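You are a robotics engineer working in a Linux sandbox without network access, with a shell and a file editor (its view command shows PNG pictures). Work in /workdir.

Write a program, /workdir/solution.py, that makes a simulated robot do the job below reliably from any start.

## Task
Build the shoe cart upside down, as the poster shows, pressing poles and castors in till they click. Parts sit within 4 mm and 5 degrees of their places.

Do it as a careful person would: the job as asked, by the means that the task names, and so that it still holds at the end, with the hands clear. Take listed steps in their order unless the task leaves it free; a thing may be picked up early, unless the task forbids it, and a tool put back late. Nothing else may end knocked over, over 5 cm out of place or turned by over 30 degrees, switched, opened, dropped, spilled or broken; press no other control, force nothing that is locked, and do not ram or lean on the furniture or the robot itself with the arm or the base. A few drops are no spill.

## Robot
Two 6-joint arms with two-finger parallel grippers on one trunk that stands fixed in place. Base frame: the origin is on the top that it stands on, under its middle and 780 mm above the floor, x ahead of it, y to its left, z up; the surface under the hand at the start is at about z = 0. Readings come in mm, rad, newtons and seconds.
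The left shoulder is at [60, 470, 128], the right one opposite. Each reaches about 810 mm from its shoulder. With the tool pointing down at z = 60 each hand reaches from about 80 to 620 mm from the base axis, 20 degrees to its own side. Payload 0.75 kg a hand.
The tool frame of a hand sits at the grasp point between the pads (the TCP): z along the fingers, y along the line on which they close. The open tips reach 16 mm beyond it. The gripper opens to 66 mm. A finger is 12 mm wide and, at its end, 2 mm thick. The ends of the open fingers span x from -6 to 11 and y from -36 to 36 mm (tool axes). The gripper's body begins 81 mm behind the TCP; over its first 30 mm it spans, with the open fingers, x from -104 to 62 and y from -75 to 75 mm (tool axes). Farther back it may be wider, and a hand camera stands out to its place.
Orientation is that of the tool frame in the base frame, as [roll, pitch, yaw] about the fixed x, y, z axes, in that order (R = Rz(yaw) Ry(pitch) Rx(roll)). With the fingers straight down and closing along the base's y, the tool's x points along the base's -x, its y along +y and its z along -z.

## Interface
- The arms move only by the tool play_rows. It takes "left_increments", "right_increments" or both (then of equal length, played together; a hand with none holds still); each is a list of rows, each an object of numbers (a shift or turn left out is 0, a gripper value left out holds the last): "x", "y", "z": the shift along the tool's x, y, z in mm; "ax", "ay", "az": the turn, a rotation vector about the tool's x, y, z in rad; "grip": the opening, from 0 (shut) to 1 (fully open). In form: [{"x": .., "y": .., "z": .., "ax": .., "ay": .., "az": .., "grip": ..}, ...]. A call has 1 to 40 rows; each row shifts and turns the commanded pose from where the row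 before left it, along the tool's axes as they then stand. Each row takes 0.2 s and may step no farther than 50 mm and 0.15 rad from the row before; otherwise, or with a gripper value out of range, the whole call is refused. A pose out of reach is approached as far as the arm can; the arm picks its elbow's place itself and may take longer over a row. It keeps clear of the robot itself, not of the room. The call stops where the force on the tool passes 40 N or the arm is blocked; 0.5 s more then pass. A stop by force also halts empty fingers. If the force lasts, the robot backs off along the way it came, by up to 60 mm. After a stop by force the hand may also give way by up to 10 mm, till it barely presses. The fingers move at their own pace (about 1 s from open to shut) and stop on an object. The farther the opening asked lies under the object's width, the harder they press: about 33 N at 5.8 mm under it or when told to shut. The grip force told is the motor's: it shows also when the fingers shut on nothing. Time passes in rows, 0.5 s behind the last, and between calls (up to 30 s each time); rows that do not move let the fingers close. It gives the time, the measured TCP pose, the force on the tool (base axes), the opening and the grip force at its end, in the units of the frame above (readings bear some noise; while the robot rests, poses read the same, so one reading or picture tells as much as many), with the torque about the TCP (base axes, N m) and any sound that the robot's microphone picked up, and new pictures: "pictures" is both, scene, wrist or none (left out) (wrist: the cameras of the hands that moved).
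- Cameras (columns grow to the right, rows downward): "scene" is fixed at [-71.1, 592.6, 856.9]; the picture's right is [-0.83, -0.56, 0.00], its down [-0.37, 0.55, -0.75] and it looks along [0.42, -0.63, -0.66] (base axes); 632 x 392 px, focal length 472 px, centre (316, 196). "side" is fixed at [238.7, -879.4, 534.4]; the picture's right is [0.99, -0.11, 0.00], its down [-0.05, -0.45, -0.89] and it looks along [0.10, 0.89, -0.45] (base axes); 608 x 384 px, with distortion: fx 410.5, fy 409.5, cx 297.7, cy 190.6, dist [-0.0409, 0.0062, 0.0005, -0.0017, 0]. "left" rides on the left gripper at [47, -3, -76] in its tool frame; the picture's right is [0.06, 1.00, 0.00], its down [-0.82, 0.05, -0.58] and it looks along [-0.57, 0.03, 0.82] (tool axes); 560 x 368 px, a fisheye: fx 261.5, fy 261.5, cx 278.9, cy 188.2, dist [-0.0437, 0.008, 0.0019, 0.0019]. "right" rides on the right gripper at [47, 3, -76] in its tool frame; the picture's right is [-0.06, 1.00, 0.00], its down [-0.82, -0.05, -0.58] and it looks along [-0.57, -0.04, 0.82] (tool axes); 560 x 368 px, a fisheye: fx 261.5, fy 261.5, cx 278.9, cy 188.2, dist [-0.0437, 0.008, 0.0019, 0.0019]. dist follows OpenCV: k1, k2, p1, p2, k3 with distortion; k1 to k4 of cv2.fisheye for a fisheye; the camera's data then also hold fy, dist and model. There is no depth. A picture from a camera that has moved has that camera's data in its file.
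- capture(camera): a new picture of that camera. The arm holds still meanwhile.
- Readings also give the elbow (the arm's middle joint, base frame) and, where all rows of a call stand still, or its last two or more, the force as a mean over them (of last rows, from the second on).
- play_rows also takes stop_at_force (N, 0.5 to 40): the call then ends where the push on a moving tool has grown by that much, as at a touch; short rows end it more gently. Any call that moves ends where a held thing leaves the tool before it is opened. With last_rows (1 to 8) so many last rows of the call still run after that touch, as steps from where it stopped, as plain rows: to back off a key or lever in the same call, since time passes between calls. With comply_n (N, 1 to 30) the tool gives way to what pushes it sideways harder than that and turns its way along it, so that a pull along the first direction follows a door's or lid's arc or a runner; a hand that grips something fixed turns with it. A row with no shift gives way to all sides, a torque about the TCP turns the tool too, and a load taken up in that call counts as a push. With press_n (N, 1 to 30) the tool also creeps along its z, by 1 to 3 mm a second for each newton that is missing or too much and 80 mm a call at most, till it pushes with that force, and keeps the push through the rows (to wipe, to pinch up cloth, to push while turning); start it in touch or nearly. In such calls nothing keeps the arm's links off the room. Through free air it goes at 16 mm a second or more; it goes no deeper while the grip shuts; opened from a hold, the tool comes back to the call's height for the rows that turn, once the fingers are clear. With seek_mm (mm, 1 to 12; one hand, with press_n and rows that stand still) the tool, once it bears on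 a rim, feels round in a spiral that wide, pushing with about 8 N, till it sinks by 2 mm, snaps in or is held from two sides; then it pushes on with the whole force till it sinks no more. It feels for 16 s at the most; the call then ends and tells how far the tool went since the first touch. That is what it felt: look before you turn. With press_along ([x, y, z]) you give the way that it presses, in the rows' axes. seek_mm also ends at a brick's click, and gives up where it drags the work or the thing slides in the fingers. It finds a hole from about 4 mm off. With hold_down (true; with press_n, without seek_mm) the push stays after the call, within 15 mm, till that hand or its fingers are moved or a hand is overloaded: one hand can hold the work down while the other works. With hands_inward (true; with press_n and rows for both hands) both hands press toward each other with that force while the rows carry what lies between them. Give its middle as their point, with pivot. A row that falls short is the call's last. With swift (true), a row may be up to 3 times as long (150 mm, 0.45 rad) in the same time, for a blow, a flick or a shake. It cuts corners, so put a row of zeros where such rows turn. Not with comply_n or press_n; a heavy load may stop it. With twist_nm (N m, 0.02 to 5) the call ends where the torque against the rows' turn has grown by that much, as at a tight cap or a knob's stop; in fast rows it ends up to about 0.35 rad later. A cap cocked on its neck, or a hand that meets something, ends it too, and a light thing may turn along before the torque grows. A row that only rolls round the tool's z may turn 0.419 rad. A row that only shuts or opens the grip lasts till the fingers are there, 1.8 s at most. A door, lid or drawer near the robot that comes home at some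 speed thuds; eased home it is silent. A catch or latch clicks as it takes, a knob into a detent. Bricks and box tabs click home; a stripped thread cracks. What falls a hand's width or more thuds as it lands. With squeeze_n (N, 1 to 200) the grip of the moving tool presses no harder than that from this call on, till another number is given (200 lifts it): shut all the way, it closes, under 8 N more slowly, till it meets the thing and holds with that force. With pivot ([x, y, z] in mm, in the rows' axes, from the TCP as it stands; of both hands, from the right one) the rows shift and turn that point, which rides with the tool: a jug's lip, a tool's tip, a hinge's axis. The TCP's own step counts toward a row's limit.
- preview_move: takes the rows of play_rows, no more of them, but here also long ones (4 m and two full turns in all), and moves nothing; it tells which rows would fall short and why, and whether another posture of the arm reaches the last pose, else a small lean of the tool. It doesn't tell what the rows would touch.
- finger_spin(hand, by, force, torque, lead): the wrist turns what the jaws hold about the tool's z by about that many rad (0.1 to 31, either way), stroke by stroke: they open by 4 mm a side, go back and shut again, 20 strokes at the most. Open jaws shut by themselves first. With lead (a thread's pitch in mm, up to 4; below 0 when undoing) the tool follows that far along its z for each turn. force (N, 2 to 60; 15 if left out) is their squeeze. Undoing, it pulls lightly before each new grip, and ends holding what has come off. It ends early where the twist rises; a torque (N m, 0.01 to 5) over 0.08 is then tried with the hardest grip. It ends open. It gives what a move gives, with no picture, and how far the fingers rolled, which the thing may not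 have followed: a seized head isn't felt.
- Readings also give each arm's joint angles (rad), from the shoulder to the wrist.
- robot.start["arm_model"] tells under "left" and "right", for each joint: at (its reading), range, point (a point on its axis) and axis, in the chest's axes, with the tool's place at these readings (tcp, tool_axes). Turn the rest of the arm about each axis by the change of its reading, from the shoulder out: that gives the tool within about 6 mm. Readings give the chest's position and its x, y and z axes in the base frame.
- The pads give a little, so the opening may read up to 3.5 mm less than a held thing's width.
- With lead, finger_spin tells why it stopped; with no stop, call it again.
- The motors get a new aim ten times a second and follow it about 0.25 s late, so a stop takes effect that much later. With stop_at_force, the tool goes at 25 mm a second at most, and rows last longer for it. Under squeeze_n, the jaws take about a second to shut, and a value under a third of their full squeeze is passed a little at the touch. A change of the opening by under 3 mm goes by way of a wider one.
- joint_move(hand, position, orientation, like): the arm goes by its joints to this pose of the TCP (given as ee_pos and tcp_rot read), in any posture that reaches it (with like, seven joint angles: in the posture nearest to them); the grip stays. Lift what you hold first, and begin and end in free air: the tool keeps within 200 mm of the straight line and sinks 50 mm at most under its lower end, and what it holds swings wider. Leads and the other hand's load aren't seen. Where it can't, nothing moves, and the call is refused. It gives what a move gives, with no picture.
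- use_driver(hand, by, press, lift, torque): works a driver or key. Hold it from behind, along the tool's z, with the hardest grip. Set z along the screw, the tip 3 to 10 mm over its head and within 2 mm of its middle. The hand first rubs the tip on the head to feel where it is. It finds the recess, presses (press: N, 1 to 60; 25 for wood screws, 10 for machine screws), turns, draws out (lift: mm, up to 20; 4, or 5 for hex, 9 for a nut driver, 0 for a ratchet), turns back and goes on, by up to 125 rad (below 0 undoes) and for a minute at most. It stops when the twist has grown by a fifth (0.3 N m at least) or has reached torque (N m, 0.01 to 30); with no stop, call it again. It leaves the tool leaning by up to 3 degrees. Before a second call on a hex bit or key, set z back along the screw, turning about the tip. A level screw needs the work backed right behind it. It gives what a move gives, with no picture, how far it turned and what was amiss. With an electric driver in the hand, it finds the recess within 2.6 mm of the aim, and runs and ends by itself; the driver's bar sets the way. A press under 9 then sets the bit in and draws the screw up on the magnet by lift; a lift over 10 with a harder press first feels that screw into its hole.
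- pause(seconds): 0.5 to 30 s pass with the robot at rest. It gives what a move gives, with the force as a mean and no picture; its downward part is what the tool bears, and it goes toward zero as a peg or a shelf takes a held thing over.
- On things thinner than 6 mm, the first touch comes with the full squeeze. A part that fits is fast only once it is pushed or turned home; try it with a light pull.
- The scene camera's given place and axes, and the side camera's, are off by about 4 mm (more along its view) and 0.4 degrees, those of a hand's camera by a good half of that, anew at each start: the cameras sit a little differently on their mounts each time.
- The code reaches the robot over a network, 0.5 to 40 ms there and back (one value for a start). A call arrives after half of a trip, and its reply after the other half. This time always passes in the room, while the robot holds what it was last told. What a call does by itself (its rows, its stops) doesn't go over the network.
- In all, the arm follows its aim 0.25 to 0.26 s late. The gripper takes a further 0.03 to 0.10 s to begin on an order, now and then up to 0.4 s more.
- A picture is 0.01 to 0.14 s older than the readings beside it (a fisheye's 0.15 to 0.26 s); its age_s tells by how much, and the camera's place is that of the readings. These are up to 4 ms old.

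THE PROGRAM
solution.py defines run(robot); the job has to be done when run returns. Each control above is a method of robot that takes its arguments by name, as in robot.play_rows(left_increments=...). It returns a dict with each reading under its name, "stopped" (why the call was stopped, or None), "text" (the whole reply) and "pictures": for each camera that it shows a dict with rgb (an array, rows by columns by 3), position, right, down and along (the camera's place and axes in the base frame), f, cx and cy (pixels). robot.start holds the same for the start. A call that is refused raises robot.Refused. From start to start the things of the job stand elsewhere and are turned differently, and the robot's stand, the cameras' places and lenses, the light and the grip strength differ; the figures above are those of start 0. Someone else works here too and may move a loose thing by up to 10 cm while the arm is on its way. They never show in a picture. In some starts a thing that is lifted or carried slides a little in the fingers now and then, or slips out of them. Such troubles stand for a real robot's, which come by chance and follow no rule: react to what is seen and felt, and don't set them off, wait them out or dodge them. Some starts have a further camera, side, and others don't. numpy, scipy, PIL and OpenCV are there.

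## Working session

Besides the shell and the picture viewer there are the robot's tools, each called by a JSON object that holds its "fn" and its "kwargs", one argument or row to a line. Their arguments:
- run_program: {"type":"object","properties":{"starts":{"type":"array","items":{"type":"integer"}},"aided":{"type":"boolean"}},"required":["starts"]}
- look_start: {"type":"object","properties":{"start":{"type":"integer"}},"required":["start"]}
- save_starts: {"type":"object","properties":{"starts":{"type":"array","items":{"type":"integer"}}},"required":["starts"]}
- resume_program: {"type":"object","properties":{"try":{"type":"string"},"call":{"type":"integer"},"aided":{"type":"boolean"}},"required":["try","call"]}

Start 0 reads:
time_s: 0.0
left_ee_pos: [300.4, 470.4, 326.1]
left_tcp_rot: [-3.14, -0.007, 3.14]
left_wrist_force: [0.5, -0.3, 0.2]
left_wrist_torque: [0.0, 0.0, -0.02]
left_finger_gap: 66.0
left_grasp_force: 0.1
left_joint angles: [-0.002, -0.337, 0.0, 1.585, 0.002, 1.901, -0.005]
left_elbow: [17.0, 468.2, 432.8]
right_ee_pos: [326.4, -441.8, 322.0]
right_tcp_rot: [-3.138, -0.007, -3.141]
right_wrist_force: [0.6, -1.2, -1.2]
right_wrist_torque: [-0.04, -0.03, 0.02]
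right_finger_gap: 66.0
right_grasp_force: 0.0
right_joint angles: [0.106, -0.253, 0.0, 1.524, -0.003, 1.878, 0.106]
right_elbow: [40.5, -473.7, 433.8]
chest position: [0.2, -0.1, 128.0]
chest axes: [[1.0, 0.0, 0.0], [0.0, 1.0, 0.0], [0.0, 0.0, 1.0]]
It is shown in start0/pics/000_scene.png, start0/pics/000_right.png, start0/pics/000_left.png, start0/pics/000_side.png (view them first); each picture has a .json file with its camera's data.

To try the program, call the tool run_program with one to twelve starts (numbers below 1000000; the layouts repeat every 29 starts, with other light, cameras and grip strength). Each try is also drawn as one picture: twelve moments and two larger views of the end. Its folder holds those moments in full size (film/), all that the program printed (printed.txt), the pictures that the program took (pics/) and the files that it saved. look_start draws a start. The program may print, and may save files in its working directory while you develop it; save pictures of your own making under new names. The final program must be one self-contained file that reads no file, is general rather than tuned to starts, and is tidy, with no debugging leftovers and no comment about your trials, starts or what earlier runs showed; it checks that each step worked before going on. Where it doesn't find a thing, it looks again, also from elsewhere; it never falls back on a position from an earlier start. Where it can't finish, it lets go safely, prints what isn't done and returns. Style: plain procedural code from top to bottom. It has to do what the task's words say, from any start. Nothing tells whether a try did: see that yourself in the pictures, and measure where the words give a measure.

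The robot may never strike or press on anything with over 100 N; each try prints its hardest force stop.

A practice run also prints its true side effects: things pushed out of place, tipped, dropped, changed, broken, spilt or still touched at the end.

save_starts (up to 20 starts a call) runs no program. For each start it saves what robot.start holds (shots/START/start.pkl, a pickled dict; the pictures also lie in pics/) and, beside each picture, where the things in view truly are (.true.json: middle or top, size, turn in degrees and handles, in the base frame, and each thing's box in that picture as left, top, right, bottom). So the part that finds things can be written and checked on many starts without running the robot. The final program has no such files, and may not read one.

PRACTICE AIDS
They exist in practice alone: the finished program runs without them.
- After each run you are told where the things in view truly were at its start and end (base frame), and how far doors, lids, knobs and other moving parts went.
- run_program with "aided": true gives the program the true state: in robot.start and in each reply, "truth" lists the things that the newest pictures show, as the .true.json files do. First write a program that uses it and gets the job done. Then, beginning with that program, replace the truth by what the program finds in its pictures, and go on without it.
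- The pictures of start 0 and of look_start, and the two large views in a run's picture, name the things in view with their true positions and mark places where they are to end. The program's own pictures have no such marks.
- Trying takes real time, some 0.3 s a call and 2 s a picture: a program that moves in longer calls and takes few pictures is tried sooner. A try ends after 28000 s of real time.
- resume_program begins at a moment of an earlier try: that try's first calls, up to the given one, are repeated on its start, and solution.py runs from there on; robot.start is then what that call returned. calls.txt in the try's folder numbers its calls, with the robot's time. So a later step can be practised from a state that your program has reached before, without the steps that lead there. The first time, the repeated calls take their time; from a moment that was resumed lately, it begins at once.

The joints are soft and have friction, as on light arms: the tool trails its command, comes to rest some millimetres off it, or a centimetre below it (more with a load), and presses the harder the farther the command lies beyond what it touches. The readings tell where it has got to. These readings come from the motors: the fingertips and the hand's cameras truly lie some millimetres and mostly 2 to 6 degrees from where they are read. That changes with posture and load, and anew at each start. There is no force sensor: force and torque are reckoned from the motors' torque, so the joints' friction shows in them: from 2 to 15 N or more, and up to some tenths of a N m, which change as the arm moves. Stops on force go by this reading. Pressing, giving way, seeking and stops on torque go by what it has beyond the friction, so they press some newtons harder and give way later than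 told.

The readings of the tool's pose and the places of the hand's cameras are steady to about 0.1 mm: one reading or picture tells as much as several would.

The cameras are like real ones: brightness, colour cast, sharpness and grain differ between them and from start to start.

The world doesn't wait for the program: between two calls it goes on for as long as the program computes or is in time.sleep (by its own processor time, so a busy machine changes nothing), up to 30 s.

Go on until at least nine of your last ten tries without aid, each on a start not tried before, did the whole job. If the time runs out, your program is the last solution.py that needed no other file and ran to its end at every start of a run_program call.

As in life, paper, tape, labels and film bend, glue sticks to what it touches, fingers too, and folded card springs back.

```bash
cd /workdir; ls -laR . | head -60; nproc; free -g; python3 -c "import cv2, numpy, scipy; print(cv2.__version__, numpy.__version__, scipy.__version__)"; python3 --version
```

```text
.:
total 16
drwxr-xr-x  4 agent agent 4096 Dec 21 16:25 .
drwxr-xr-x 22 root  root  4096 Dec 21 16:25 ..
drwxr-xr-x  2 agent agent 4096 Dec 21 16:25 pics
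drwxr-xr-x  3 agent agent 4096 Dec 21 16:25 start0

./pics:
total 8
drwxr-xr-x 2 agent agent 4096 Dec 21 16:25 .
drwxr-xr-x 4 agent agent 4096 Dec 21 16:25 ..

./start0:
total 12
drwxr-xr-x 3 agent agent 4096 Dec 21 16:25 .
drwxr-xr-x 4 agent agent 4096 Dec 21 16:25 ..
drwxr-xr-x 2 agent agent 4096 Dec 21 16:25 pics

./start0/pics:
total 1256
drwxr-xr-x 2 agent agent   4096 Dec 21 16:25 .
drwxr-xr-x 3 agent agent   4096 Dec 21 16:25 ..
-rw-r--r-- 1 agent agent    269 Jan  1  1970 000_left.json
-rw-r--r-- 1 agent agent 271274 Jan  1  1970 000_left.png
-rw-r--r-- 1 agent agent    271 Jan  1  1970 000_right.json
-rw-r--r-- 1 agent agent 256669 Jan  1  1970 000_right.png
-rw-r--r-- 1 agent agent    195 Jan  1  1970 000_scene.json
-rw-r--r-- 1 agent agent 412975 Jan  1  1970 000_scene.png
-rw-r--r-- 1 agent agent    275 Jan  1  1970 000_side.json
-rw-r--r-- 1 agent agent 314349 Jan  1  1970 000_side.png
2
               total        used        free      shared  buff/cache   available
Mem:               3           0           3           0           0           3
Swap:              0           0           0
4.12.0 2.3.5 1.16.1
Python 3.13.15
```

View /workdir/start0/pics/000_scene.png

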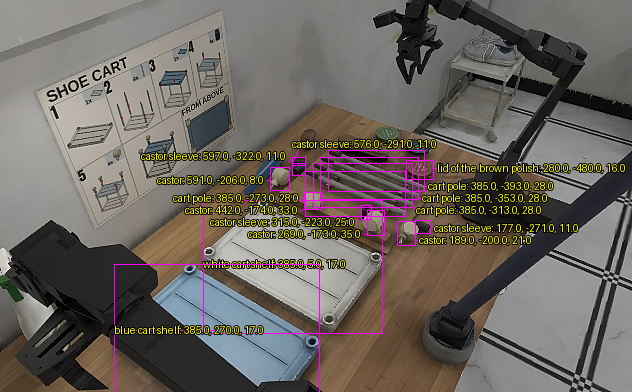

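View /workdir/start0/pics/000_right.png

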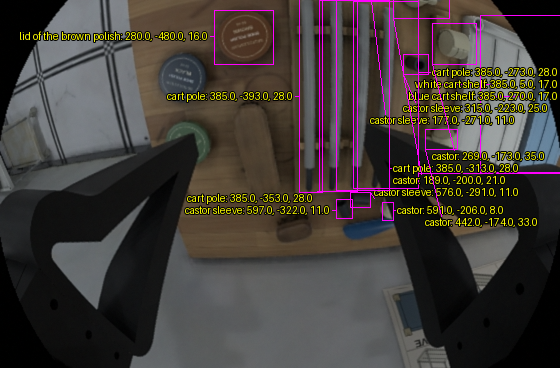

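View /workdir/start0/pics/000_left.png

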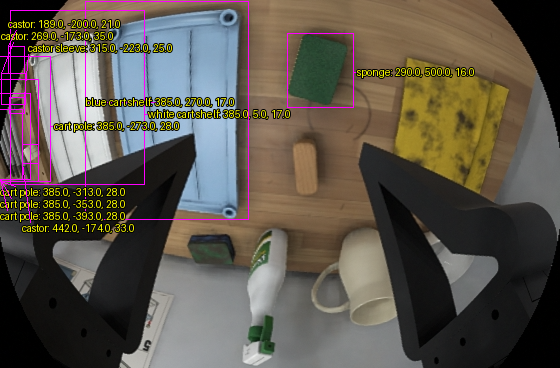

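View /workdir/start0/pics/000_side.png

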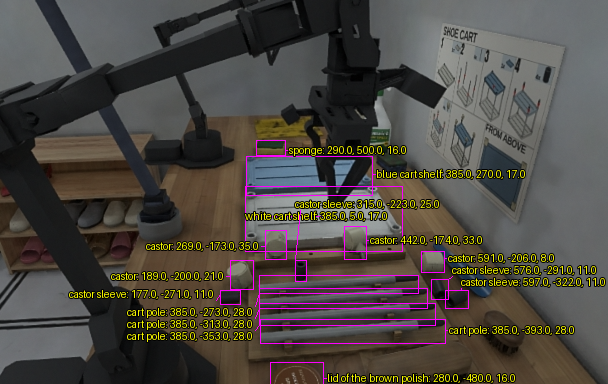

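{"fn": "save_starts", "kwargs": {
  "starts": [0,1,2,3,4,5,6,7,8,9,10,11,12,13,14,15,16,17,18,19]
}}

```text
shots/0: start.pkl, pics/000_scene.true.json, pics/000_right.true.json, pics/000_left.true.json, pics/000_side.true.json
shots/1: start.pkl, pics/000_scene.true.json, pics/000_right.true.json, pics/000_left.true.json, pics/000_side.true.json
shots/2: start.pkl, pics/000_scene.true.json, pics/000_right.true.json, pics/000_left.true.json, pics/000_side.true.json
shots/3: start.pkl, pics/000_scene.true.json, pics/000_right.true.json, pics/000_left.true.json, pics/000_side.true.json
shots/4: start.pkl, pics/000_scene.true.json, pics/000_right.true.json, pics/000_left.true.json, pics/000_side.true.json
shots/5: start.pkl, pics/000_scene.true.json, pics/000_right.true.json, pics/000_left.true.json, pics/000_side.true.json
shots/6: start.pkl, pics/000_scene.true.json, pics/000_right.true.json, pics/000_left.true.json, pics/000_side.true.json
shots/7: start.pkl, pics/000_scene.true.json, pics/000_right.true.json, pics/000_left.true.json, pics/000_side.true.json
shots/8: start.pkl, pics/000_scene.true.json, pics/000_right.true.json, pics/000_left.true.json, pics/000_side.true.json
shots/9: start.pkl, pics/000_scene.true.json, pics/000_right.true.json, pics/000_left.true.json, pics/000_side.true.json
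shots/10: start.pkl, pics/000_scene.true.json, pics/000_right.true.json, pics/000_left.true.json, pics/000_side.true.json
shots/11: start.pkl, pics/000_scene.true.json, pics/000_right.true.json, pics/000_left.true.json, pics/000_side.true.json
shots/12: start.pkl, pics/000_scene.true.json, pics/000_right.true.json, pics/000_left.true.json, pics/000_side.true.json
shots/13: start.pkl, pics/000_scene.true.json, pics/000_right.true.json, pics/000_left.true.json, pics/000_side.true.json
shots/14: start.pkl, pics/000_scene.true.json, pics/000_right.true.json, pics/000_left.true.json, pics/000_side.true.json
shots/15: start.pkl, pics/000_scene.true.json, pics/000_right.true.json, pics/000_left.true.json, pics/000_side.true.json
shots/16: start.pkl, pics/000_scene.true.json, pics/000_right.true.json, pics/000_left.true.json, pics/000_side.true.json
shots/17: start.pkl, pics/000_scene.true.json, pics/000_right.true.json, pics/000_left.true.json, pics/000_side.true.json
shots/18: start.pkl, pics/000_scene.true.json, pics/000_right.true.json, pics/000_left.true.json, pics/000_side.true.json
shots/19: start.pkl, pics/000_scene.true.json, pics/000_right.true.json, pics/000_left.true.json, pics/000_side.true.json
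```

```bash
cd /workdir; cat start0/pics/*.json
```

```text
{"position": [253.4, 467.4, 402.0], "right": [-0.0565, 0.9984, -0.0021], "down": [0.8207, 0.0476, 0.5694], "along": [0.5685, 0.0305, -0.8221], "f": 261.5, "cx": 278.9, "cy": 188.2, "fy": 261.5, "dist": [-0.0437, 0.008, 0.0019, 0.0019], "model": "fisheye", "age_s": 0.2}{"position": [279.7, -438.4, 398.0], "right": [0.0612, 0.9981, -0.0061], "down": [0.82, -0.0467, 0.5706], "along": [0.5692, -0.0399, -0.8212], "f": 261.5, "cx": 278.9, "cy": 188.2, "fy": 261.5, "dist": [-0.0437, 0.008, 0.0019, 0.0019], "model": "fisheye", "age_s": 0.178}{"position": [-71.1, 592.6, 856.9], "right": [-0.8314, -0.5556, 0.0], "down": [-0.366, 0.5476, -0.7525], "along": [0.4181, -0.6256, -0.6586], "f": 471.5, "cx": 316.0, "cy": 196.0, "age_s": 0.093}{"position": [238.7, -879.4, 534.4], "right": [0.9937, -0.1118, 0.0], "down": [-0.0503, -0.4471, -0.8931], "along": [0.0998, 0.8875, -0.4499], "f": 410.5, "cx": 297.7, "cy": 190.6, "fy": 409.5, "dist": [-0.0409, 0.0062, 0.0005, -0.0017, 0], "model": "radial", "age_s": 0.086}
```

```bash
cd /workdir; ls shots/0 shots/0/pics; cat shots/0/pics/000_scene.true.json; echo; python3 -c "
import pickle,pprint
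d=pickle.load(open('shots/0/start.pkl','rb'))
for k,v in d.items():
    if k=='pictures':
        for c,p in v.items(): print(c,{a:(b if a!='rgb' else b.shape) for a,b in p.items()})
    else: print(k,v)
"
```

```text
shots/0:
pics
start.pkl

shots/0/pics:
000_left.json
000_left.png
000_left.true.json
000_right.json
000_right.png
000_right.true.json
000_scene.json
000_scene.png
000_scene.true.json
000_side.json
000_side.png
000_side.true.json
{"time_s": 0.0, "things": [{"name": "white cart shelf", "centre": [385.0, 5.0, 17.0], "size": [360.0, 230.0, 34.0], "yaw": 0.0, "tilt": 0, "foot_top_z": [0.0, 34.0], "box": [203, 200, 382, 333]}, {"name": "blue cart shelf", "centre": [385.0, 270.0, 17.0], "size": [360.0, 230.0, 34.0], "yaw": 0.0, "tilt": 0, "foot_top_z": [0.0, 34.0], "box": [114, 264, 319, 392]}, {"name": "castor sleeve", "centre": [315.0, -223.0, 25.0], "size": [23.0, 22.0, 34.0], "yaw": 162.0, "tilt": 0, "foot_top_z": [8.0, 42.0], "box": [361, 205, 371, 219]}, {"name": "castor sleeve", "centre": [177.0, -271.0, 11.0], "size": [23.0, 22.0, 34.0], "yaw": 90.0, "tilt": 90, "foot_top_z": [-3.0, 25.0], "box": [415, 220, 430, 233]}, {"name": "castor sleeve", "centre": [597.0, -322.0, 11.0], "size": [23.0, 22.0, 34.0], "yaw": 113.0, "tilt": 90, "foot_top_z": [-5.0, 27.0], "box": [292, 157, 305, 165]}, {"name": "castor sleeve", "centre": [576.0, -291.0, 11.0], "size": [23.0, 22.0, 34.0], "yaw": 171.0, "tilt": 90, "foot_top_z": [-3.0, 25.0], "box": [292, 163, 305, 175]}, {"name": "cart pole", "centre": [385.0, -273.0, 28.0], "size": [16.0, 16.0, 308.0], "yaw": -90.0, "tilt": 90, "foot_top_z": [20.0, 36.0], "box": [305, 171, 405, 216]}, {"name": "castor", "centre": [269.0, -173.0, 35.0], "size": [35.0, 46.0, 47.0], "yaw": -90.0, "tilt": 4, "foot_top_z": [10.0, 61.0], "box":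 [367, 210, 384, 235]}, {"name": "cart pole", "centre": [385.0, -313.0, 28.0], "size": [16.0, 16.0, 308.0], "yaw": -90.0, "tilt": 90, "foot_top_z": [20.0, 36.0], "box": [313, 163, 412, 207]}, {"name": "castor", "centre": [189.0, -200.0, 21.0], "size": [35.0, 46.0, 47.0], "yaw": 178.0, "tilt": 86, "foot_top_z": [-3.0, 45.0], "box": [397, 221, 415, 245]}, {"name": "cart pole", "centre": [385.0, -353.0, 28.0], "size": [16.0, 16.0, 308.0], "yaw": -90.0, "tilt": 90, "foot_top_z": [20.0, 36.0], "box": [320, 157, 418, 199]}, {"name": "castor", "centre": [591.0, -206.0, 8.0], "size": [35.0, 46.0, 47.0], "yaw": 172.0, "tilt": 52, "foot_top_z": [-24.0, 40.0], "box": [270, 167, 289, 190]}, {"name": "cart pole", "centre": [385.0, -393.0, 28.0], "size": [16.0, 16.0, 308.0], "yaw": -90.0, "tilt": 90, "foot_top_z": [20.0, 36.0], "box": [328, 150, 424, 191]}, {"name": "castor", "centre": [442.0, -174.0, 33.0], "size": [35.0, 46.0, 47.0], "yaw": 19.0, "tilt": 45, "foot_top_z": [1.0, 66.0], "box": [304, 192, 321, 209]}, {"name": "lid of the brown polish", "centre": [280.0, -480.0, 16.0], "size": [79.0, 77.0, 10.0], "yaw": -80.0, "tilt": 0, "foot_top_z": [11.0, 22.0], "box": [406, 160, 433, 179]}, {"name": "sponge", "centre": [290.0, 500.0, 16.0], "corners": [[339.0, 522.0, 3.0], [251.0, 537.0, 3.0], [241.0, 478.0, 17.0], [329.0, 463.0, 29.0]], "top_z": 32.0}]}
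stopped None
text time_s: 0.0
left_ee_pos: [300.4, 470.4, 326.1]
left_tcp_rot: [-3.14, -0.007, 3.14]
left_wrist_force: [0.5, -0.3, 0.2]
left_wrist_torque: [0.0, 0.0, -0.02]
left_finger_gap: 66.0
left_grasp_force: 0.1
left_joint angles: [-0.002, -0.337, 0.0, 1.585, 0.002, 1.901, -0.005]
left_elbow: [17.0, 468.2, 432.8]
right_ee_pos: [326.4, -441.8, 322.0]
right_tcp_rot: [-3.138, -0.007, -3.141]
right_wrist_force: [0.6, -1.2, -1.2]
right_wrist_torque: [-0.04, -0.03, 0.02]
right_finger_gap: 66.0
right_grasp_force: 0.0
right_joint angles: [0.106, -0.253, 0.0, 1.524, -0.003, 1.878, 0.106]
right_elbow: [40.5, -473.7, 433.8]
chest position: [0.2, -0.1, 128.0]
chest axes: [[1.0, 0.0, 0.0], [0.0, 1.0, 0.0], [0.0, 0.0, 1.0]]
time_s 0.0
left_ee_pos [300.4, 470.4, 326.1]
left_tcp_rot [-3.14, -0.007, 3.14]
left_wrist_force [0.5, -0.3, 0.2]
left_wrist_torque [0.0, 0.0, -0.02]
left_finger_gap 66.0
left_grasp_force 0.1
left_joint angles [-0.002, -0.337, 0.0, 1.585, 0.002, 1.901, -0.005]
left_elbow [17.0, 468.2, 432.8]
right_ee_pos [326.4, -441.8, 322.0]
right_tcp_rot [-3.138, -0.007, -3.141]
right_wrist_force [0.6, -1.2, -1.2]
right_wrist_torque [-0.04, -0.03, 0.02]
right_finger_gap 66.0
right_grasp_force 0.0
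right_joint angles [0.106, -0.253, 0.0, 1.524, -0.003, 1.878, 0.106]
right_elbow [40.5, -473.7, 433.8]
chest position [0.2, -0.1, 128.0]
chest axes [[1.0, 0.0, 0.0], [0.0, 1.0, 0.0], [0.0, 0.0, 1.0]]
scene {'position': array([-71.1, 592.6, 856.9]), 'right': array([-0.8314, -0.5556,  0.    ]), 'down': array([-0.366 ,  0.5476, -0.7525]), 'along': array([ 0.4181, -0.6256, -0.6586]), 'f': 471.5, 'cx': 316.0, 'cy': 196.0, 'age_s': 0.093, 'rgb': (392, 632, 3)}
right {'position': array([ 279.7, -438.4,  398. ]), 'right': array([ 0.0612,  0.9981, -0.0061]), 'down': array([ 0.82  , -0.0467,  0.5706]), 'along': array([ 0.5692, -0.0399, -0.8212]), 'f': 261.5, 'cx': 278.9, 'cy': 188.2, 'fy': 261.5, 'dist': array([-0.0437,  0.008 ,  0.0019,  0.0019]), 'model': 'fisheye', 'age_s': 0.178, 'rgb': (368, 560, 3)}
left {'position': array([253.4, 467.4, 402. ]), 'right': array([-0.0565,  0.9984, -0.0021]), 'down': array([0.8207, 0.0476, 0.5694]), 'along': array([ 0.5685,  0.0305, -0.8221]), 'f': 261.5, 'cx': 278.9, 'cy': 188.2, 'fy': 261.5, 'dist': array([-0.0437,  0.008 ,  0.0019,  0.0019]), 'model': 'fisheye', 'age_s': 0.2, 'rgb': (368, 560, 3)}
side {'position': array([ 238.7, -879.4,  534.4]), 'right': array([ 0.9937, -0.1118,  0.    ]), 'down': array([-0.0503, -0.4471, -0.8931]), 'along': array([ 0.0998,  0.8875, -0.4499]), 'f': 410.5, 'cx': 297.7, 'cy': 190.6, 'fy': 409.5, 'dist': array([-0.0409,  0.0062,  0.0005, -0.0017,  0.    ]), 'model': 'radial', 'age_s': 0.086, 'rgb': (384, 608, 3)}
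arm_model {'left': {'at': [-0.00209, -0.33632, 0.0, 1.58528, 0.00122, 1.90049, -0.00471], 'range': [[-3.05433, 3.05433], [-1.81514, 1.22173], [0.0, 0.0], [0.03491, 3.10669], [-3.05433, 3.05433], [-1.8326, 2.19911], [-3.05433, 3.05433]], 'point': [[60.0, 470.0, -48.0], [60.0, 470.0, 0.0], [60.0, 470.0, 0.0], [17.2, 469.9, 302.9], [206.9, 470.3, 366.2], [301.8, 470.5, 397.8], [301.0, 470.4, 293.0]], 'axis': [[0.0, 0.0, -1.0], [-0.0021, 1.0, 0.0], [0.0, 0.0, 0.0], [-0.0021, 1.0, 0.0], [-0.9486, -0.002, -0.3164], [-0.0017, 1.0, -0.0012], [0.0077, 0.0012, 1.0]], 'slides': [False, False, False, False, False, False, False], 'tcp': [300.3, 470.3, 198.1], 'tool_axes': [[-1.0, 0.0023, 0.0069], [0.0023, 1.0, -0.0012], [-0.0069, -0.0012, -1.0]]}, 'right': {'at': [0.10716, -0.25237, 0.0, 1.52385, -0.00349, 1.87745, 0.10594], 'range': [[-3.05433, 3.05433], [-1.81514, 1.22173], [0.0, 0.0], [0.03491, 3.10669], [-3.05433, 3.05433], [-1.8326, 2.19911], [-3.05433, 3.05433]], 'point': [[60.0, -470.0, -48.0], [60.0, -470.0, 0.0], [60.0, -470.0, 0.0], [42.8, -471.8, 305.4], [232.8, -451.4, 364.4], [327.8, -441.2, 393.9], [327.1, -441.6, 289.1]], 'axis': [[0.0, 0.0, 1.0], [-0.107, 0.9943, 0.0], [0.0, 0.0, 0.0], [-0.107, 0.9943, 0.0], [0.95, 0.1023, 0.2949], [-0.106, 0.9944, -0.0034], [-0.0069, -0.0042, -1.0]], 'slides': [False, False, False, False, False, False, False], 'tcp': [326.5, -442.0, 194.1], 'tool_axes': [[-1.0, 0.0006, 0.0061], [0.0006, 1.0, -0.0042], [-0.0061, -0.0042, -1.0]]}}
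```

```bash
cd /workdir; mkdir -p v; python3 -c "
from PIL import Image
im=Image.open('shots/0/pics/000_scene.png'); im.resize((1580,980),Image.LANCZOS).save('v/a.png')
im.crop((30,0,250,240)).resize((1100,1200),Image.LANCZOS).save('v/b.png')
"
```

```text
(no output)
```

View /workdir/v/a.png

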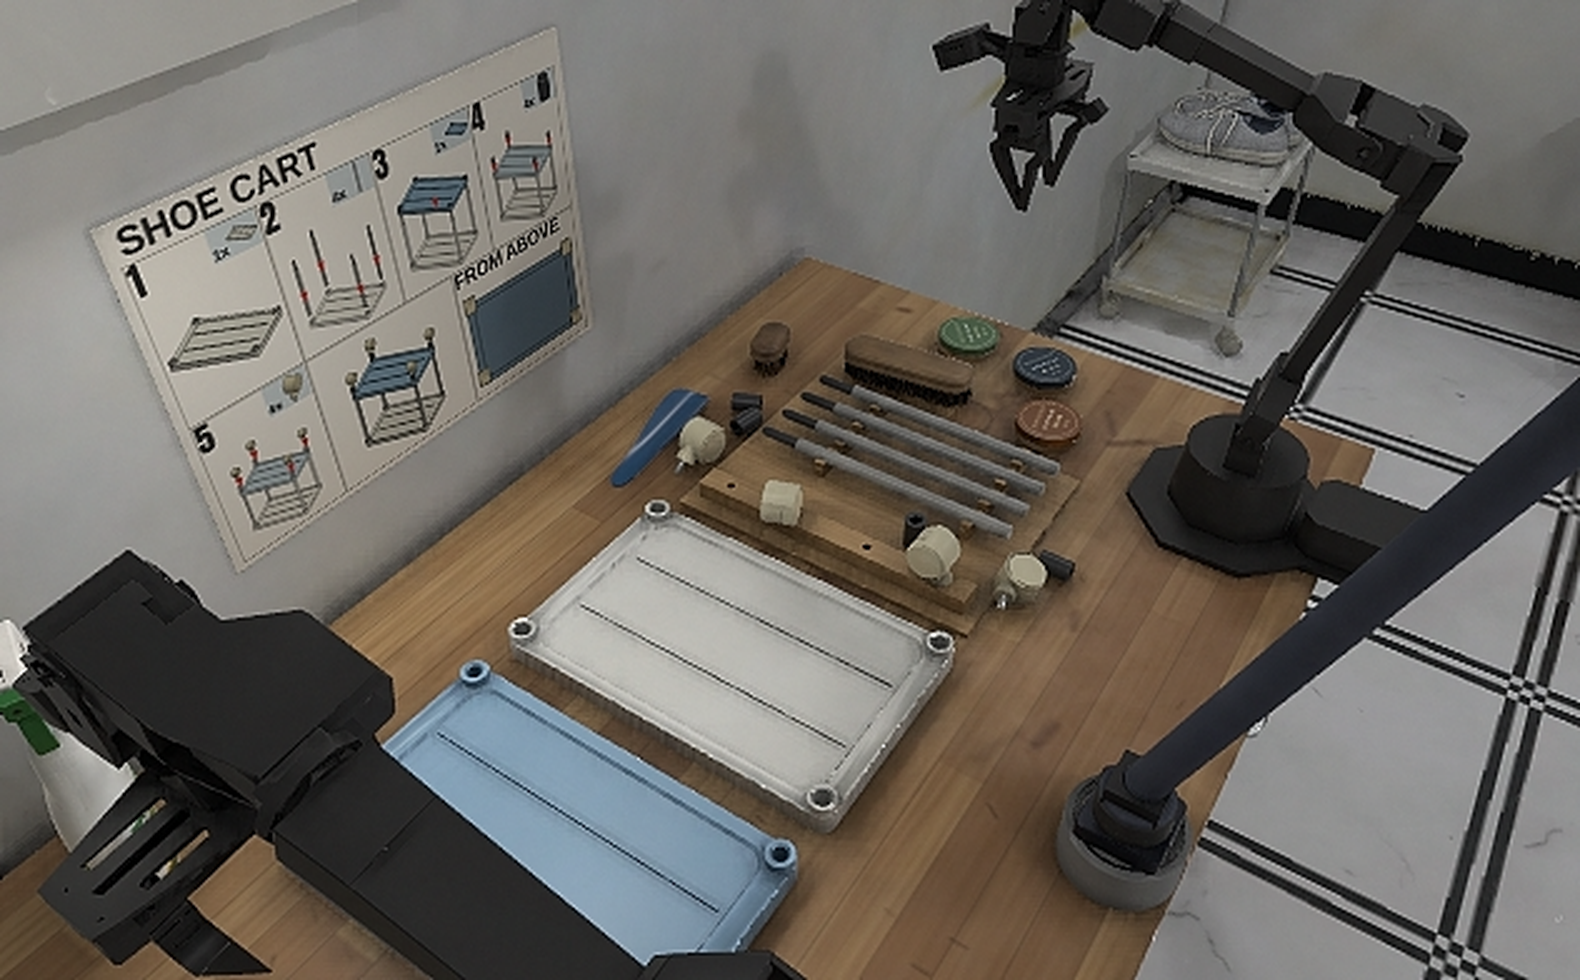

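View /workdir/v/b.png

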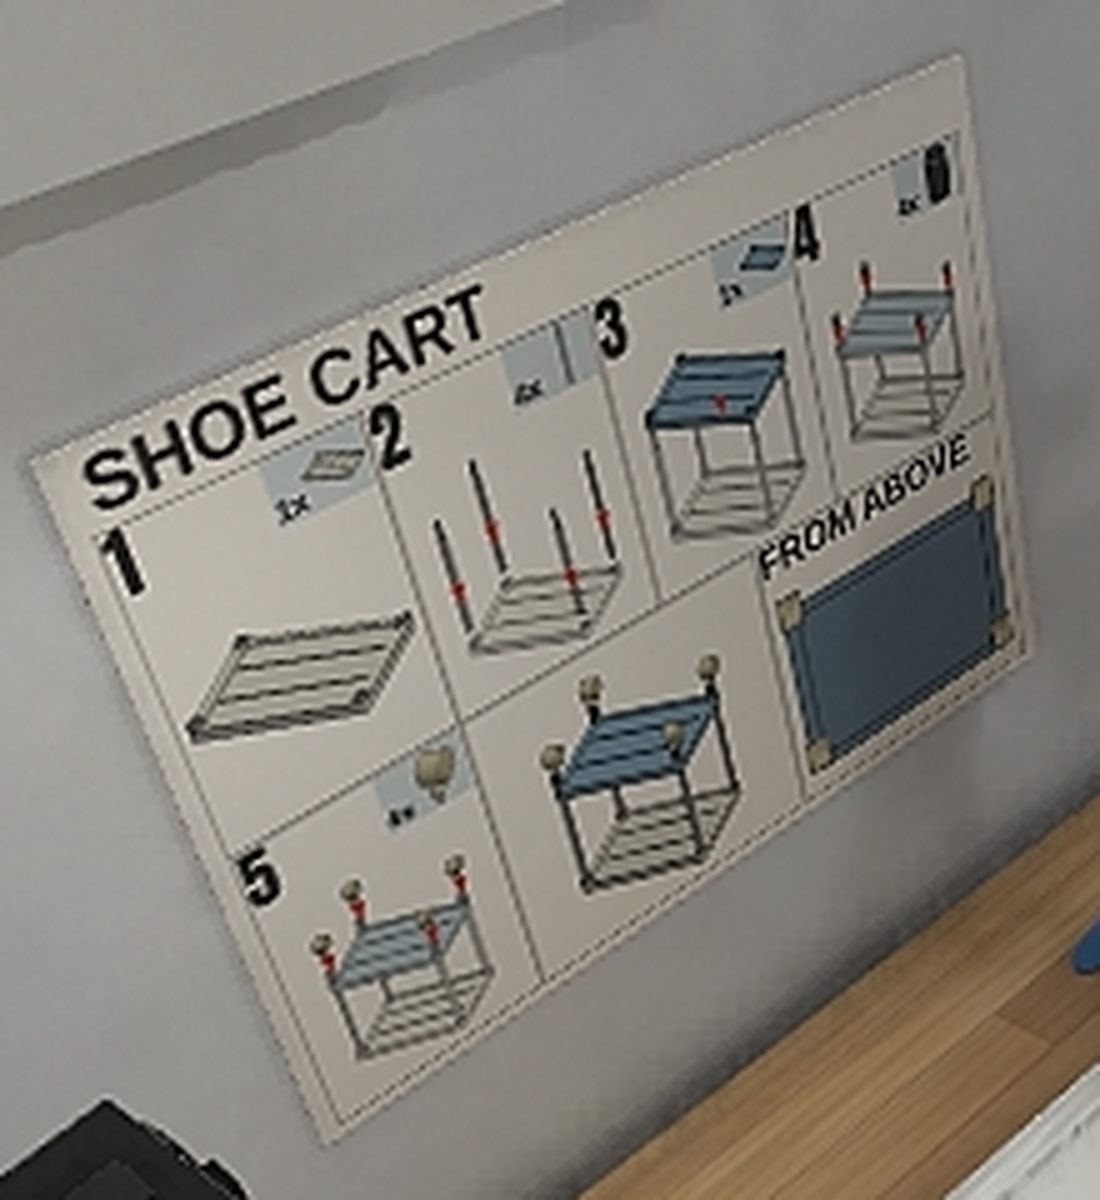

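{"fn": "save_starts", "kwargs": {
  "starts": [20,21,22,23,24,25,26,27,28,29,30,31,32,33,34,35,36,37,38,39]
}}

```text
shots/20: start.pkl, pics/000_scene.true.json, pics/000_right.true.json, pics/000_left.true.json, pics/000_side.true.json
shots/21: start.pkl, pics/000_scene.true.json, pics/000_right.true.json, pics/000_left.true.json, pics/000_side.true.json
shots/22: start.pkl, pics/000_scene.true.json, pics/000_right.true.json, pics/000_left.true.json, pics/000_side.true.json
shots/23: start.pkl, pics/000_scene.true.json, pics/000_right.true.json, pics/000_left.true.json, pics/000_side.true.json
shots/24: start.pkl, pics/000_scene.true.json, pics/000_right.true.json, pics/000_left.true.json, pics/000_side.true.json
shots/25: start.pkl, pics/000_scene.true.json, pics/000_right.true.json, pics/000_left.true.json, pics/000_side.true.json
shots/26: start.pkl, pics/000_scene.true.json, pics/000_right.true.json, pics/000_left.true.json, pics/000_side.true.json
shots/27: start.pkl, pics/000_scene.true.json, pics/000_right.true.json, pics/000_left.true.json, pics/000_side.true.json
shots/28: start.pkl, pics/000_scene.true.json, pics/000_right.true.json, pics/000_left.true.json, pics/000_side.true.json
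shots/29: start.pkl, pics/000_scene.true.json, pics/000_right.true.json, pics/000_left.true.json, pics/000_side.true.json
shots/30: start.pkl, pics/000_scene.true.json, pics/000_right.true.json, pics/000_left.true.json, pics/000_side.true.json
shots/31: start.pkl, pics/000_scene.true.json, pics/000_right.true.json, pics/000_left.true.json, pics/000_side.true.json
shots/32: start.pkl, pics/000_scene.true.json, pics/000_right.true.json, pics/000_left.true.json, pics/000_side.true.json
shots/33: start.pkl, pics/000_scene.true.json, pics/000_right.true.json, pics/000_left.true.json, pics/000_side.true.json
shots/34: start.pkl, pics/000_scene.true.json, pics/000_right.true.json, pics/000_left.true.json, pics/000_side.true.json
shots/35: start.pkl, pics/000_scene.true.json, pics/000_right.true.json, pics/000_left.true.json, pics/000_side.true.json
shots/36: start.pkl, pics/000_scene.true.json, pics/000_right.true.json, pics/000_left.true.json, pics/000_side.true.json
shots/37: start.pkl, pics/000_scene.true.json, pics/000_right.true.json, pics/000_left.true.json, pics/000_side.true.json
shots/38: start.pkl, pics/000_scene.true.json, pics/000_right.true.json, pics/000_left.true.json, pics/000_side.true.json
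shots/39: start.pkl, pics/000_scene.true.json, pics/000_right.true.json, pics/000_left.true.json, pics/000_side.true.json
```

```bash
cd /workdir; python3 -c "
from PIL import Image
for k in range(2):
    M=Image.new('RGB',(632*3,392*3))
    for i in range(9):
        im=Image.open(f'shots/{1+k*9+i}/pics/000_scene.png'); print(im.size); M.paste(im,((i%3)*632,(i//3)*392))
    M.save(f'v/m{k}.png')
"
```

```text
(632, 392)
(632, 392)
(632, 392)
(632, 392)
(632, 392)
(632, 392)
(632, 392)
(632, 392)
(632, 392)
(632, 392)
(632, 392)
(632, 392)
(632, 392)
(632, 392)
(632, 392)
(632, 392)
(632, 392)
(632, 392)
```

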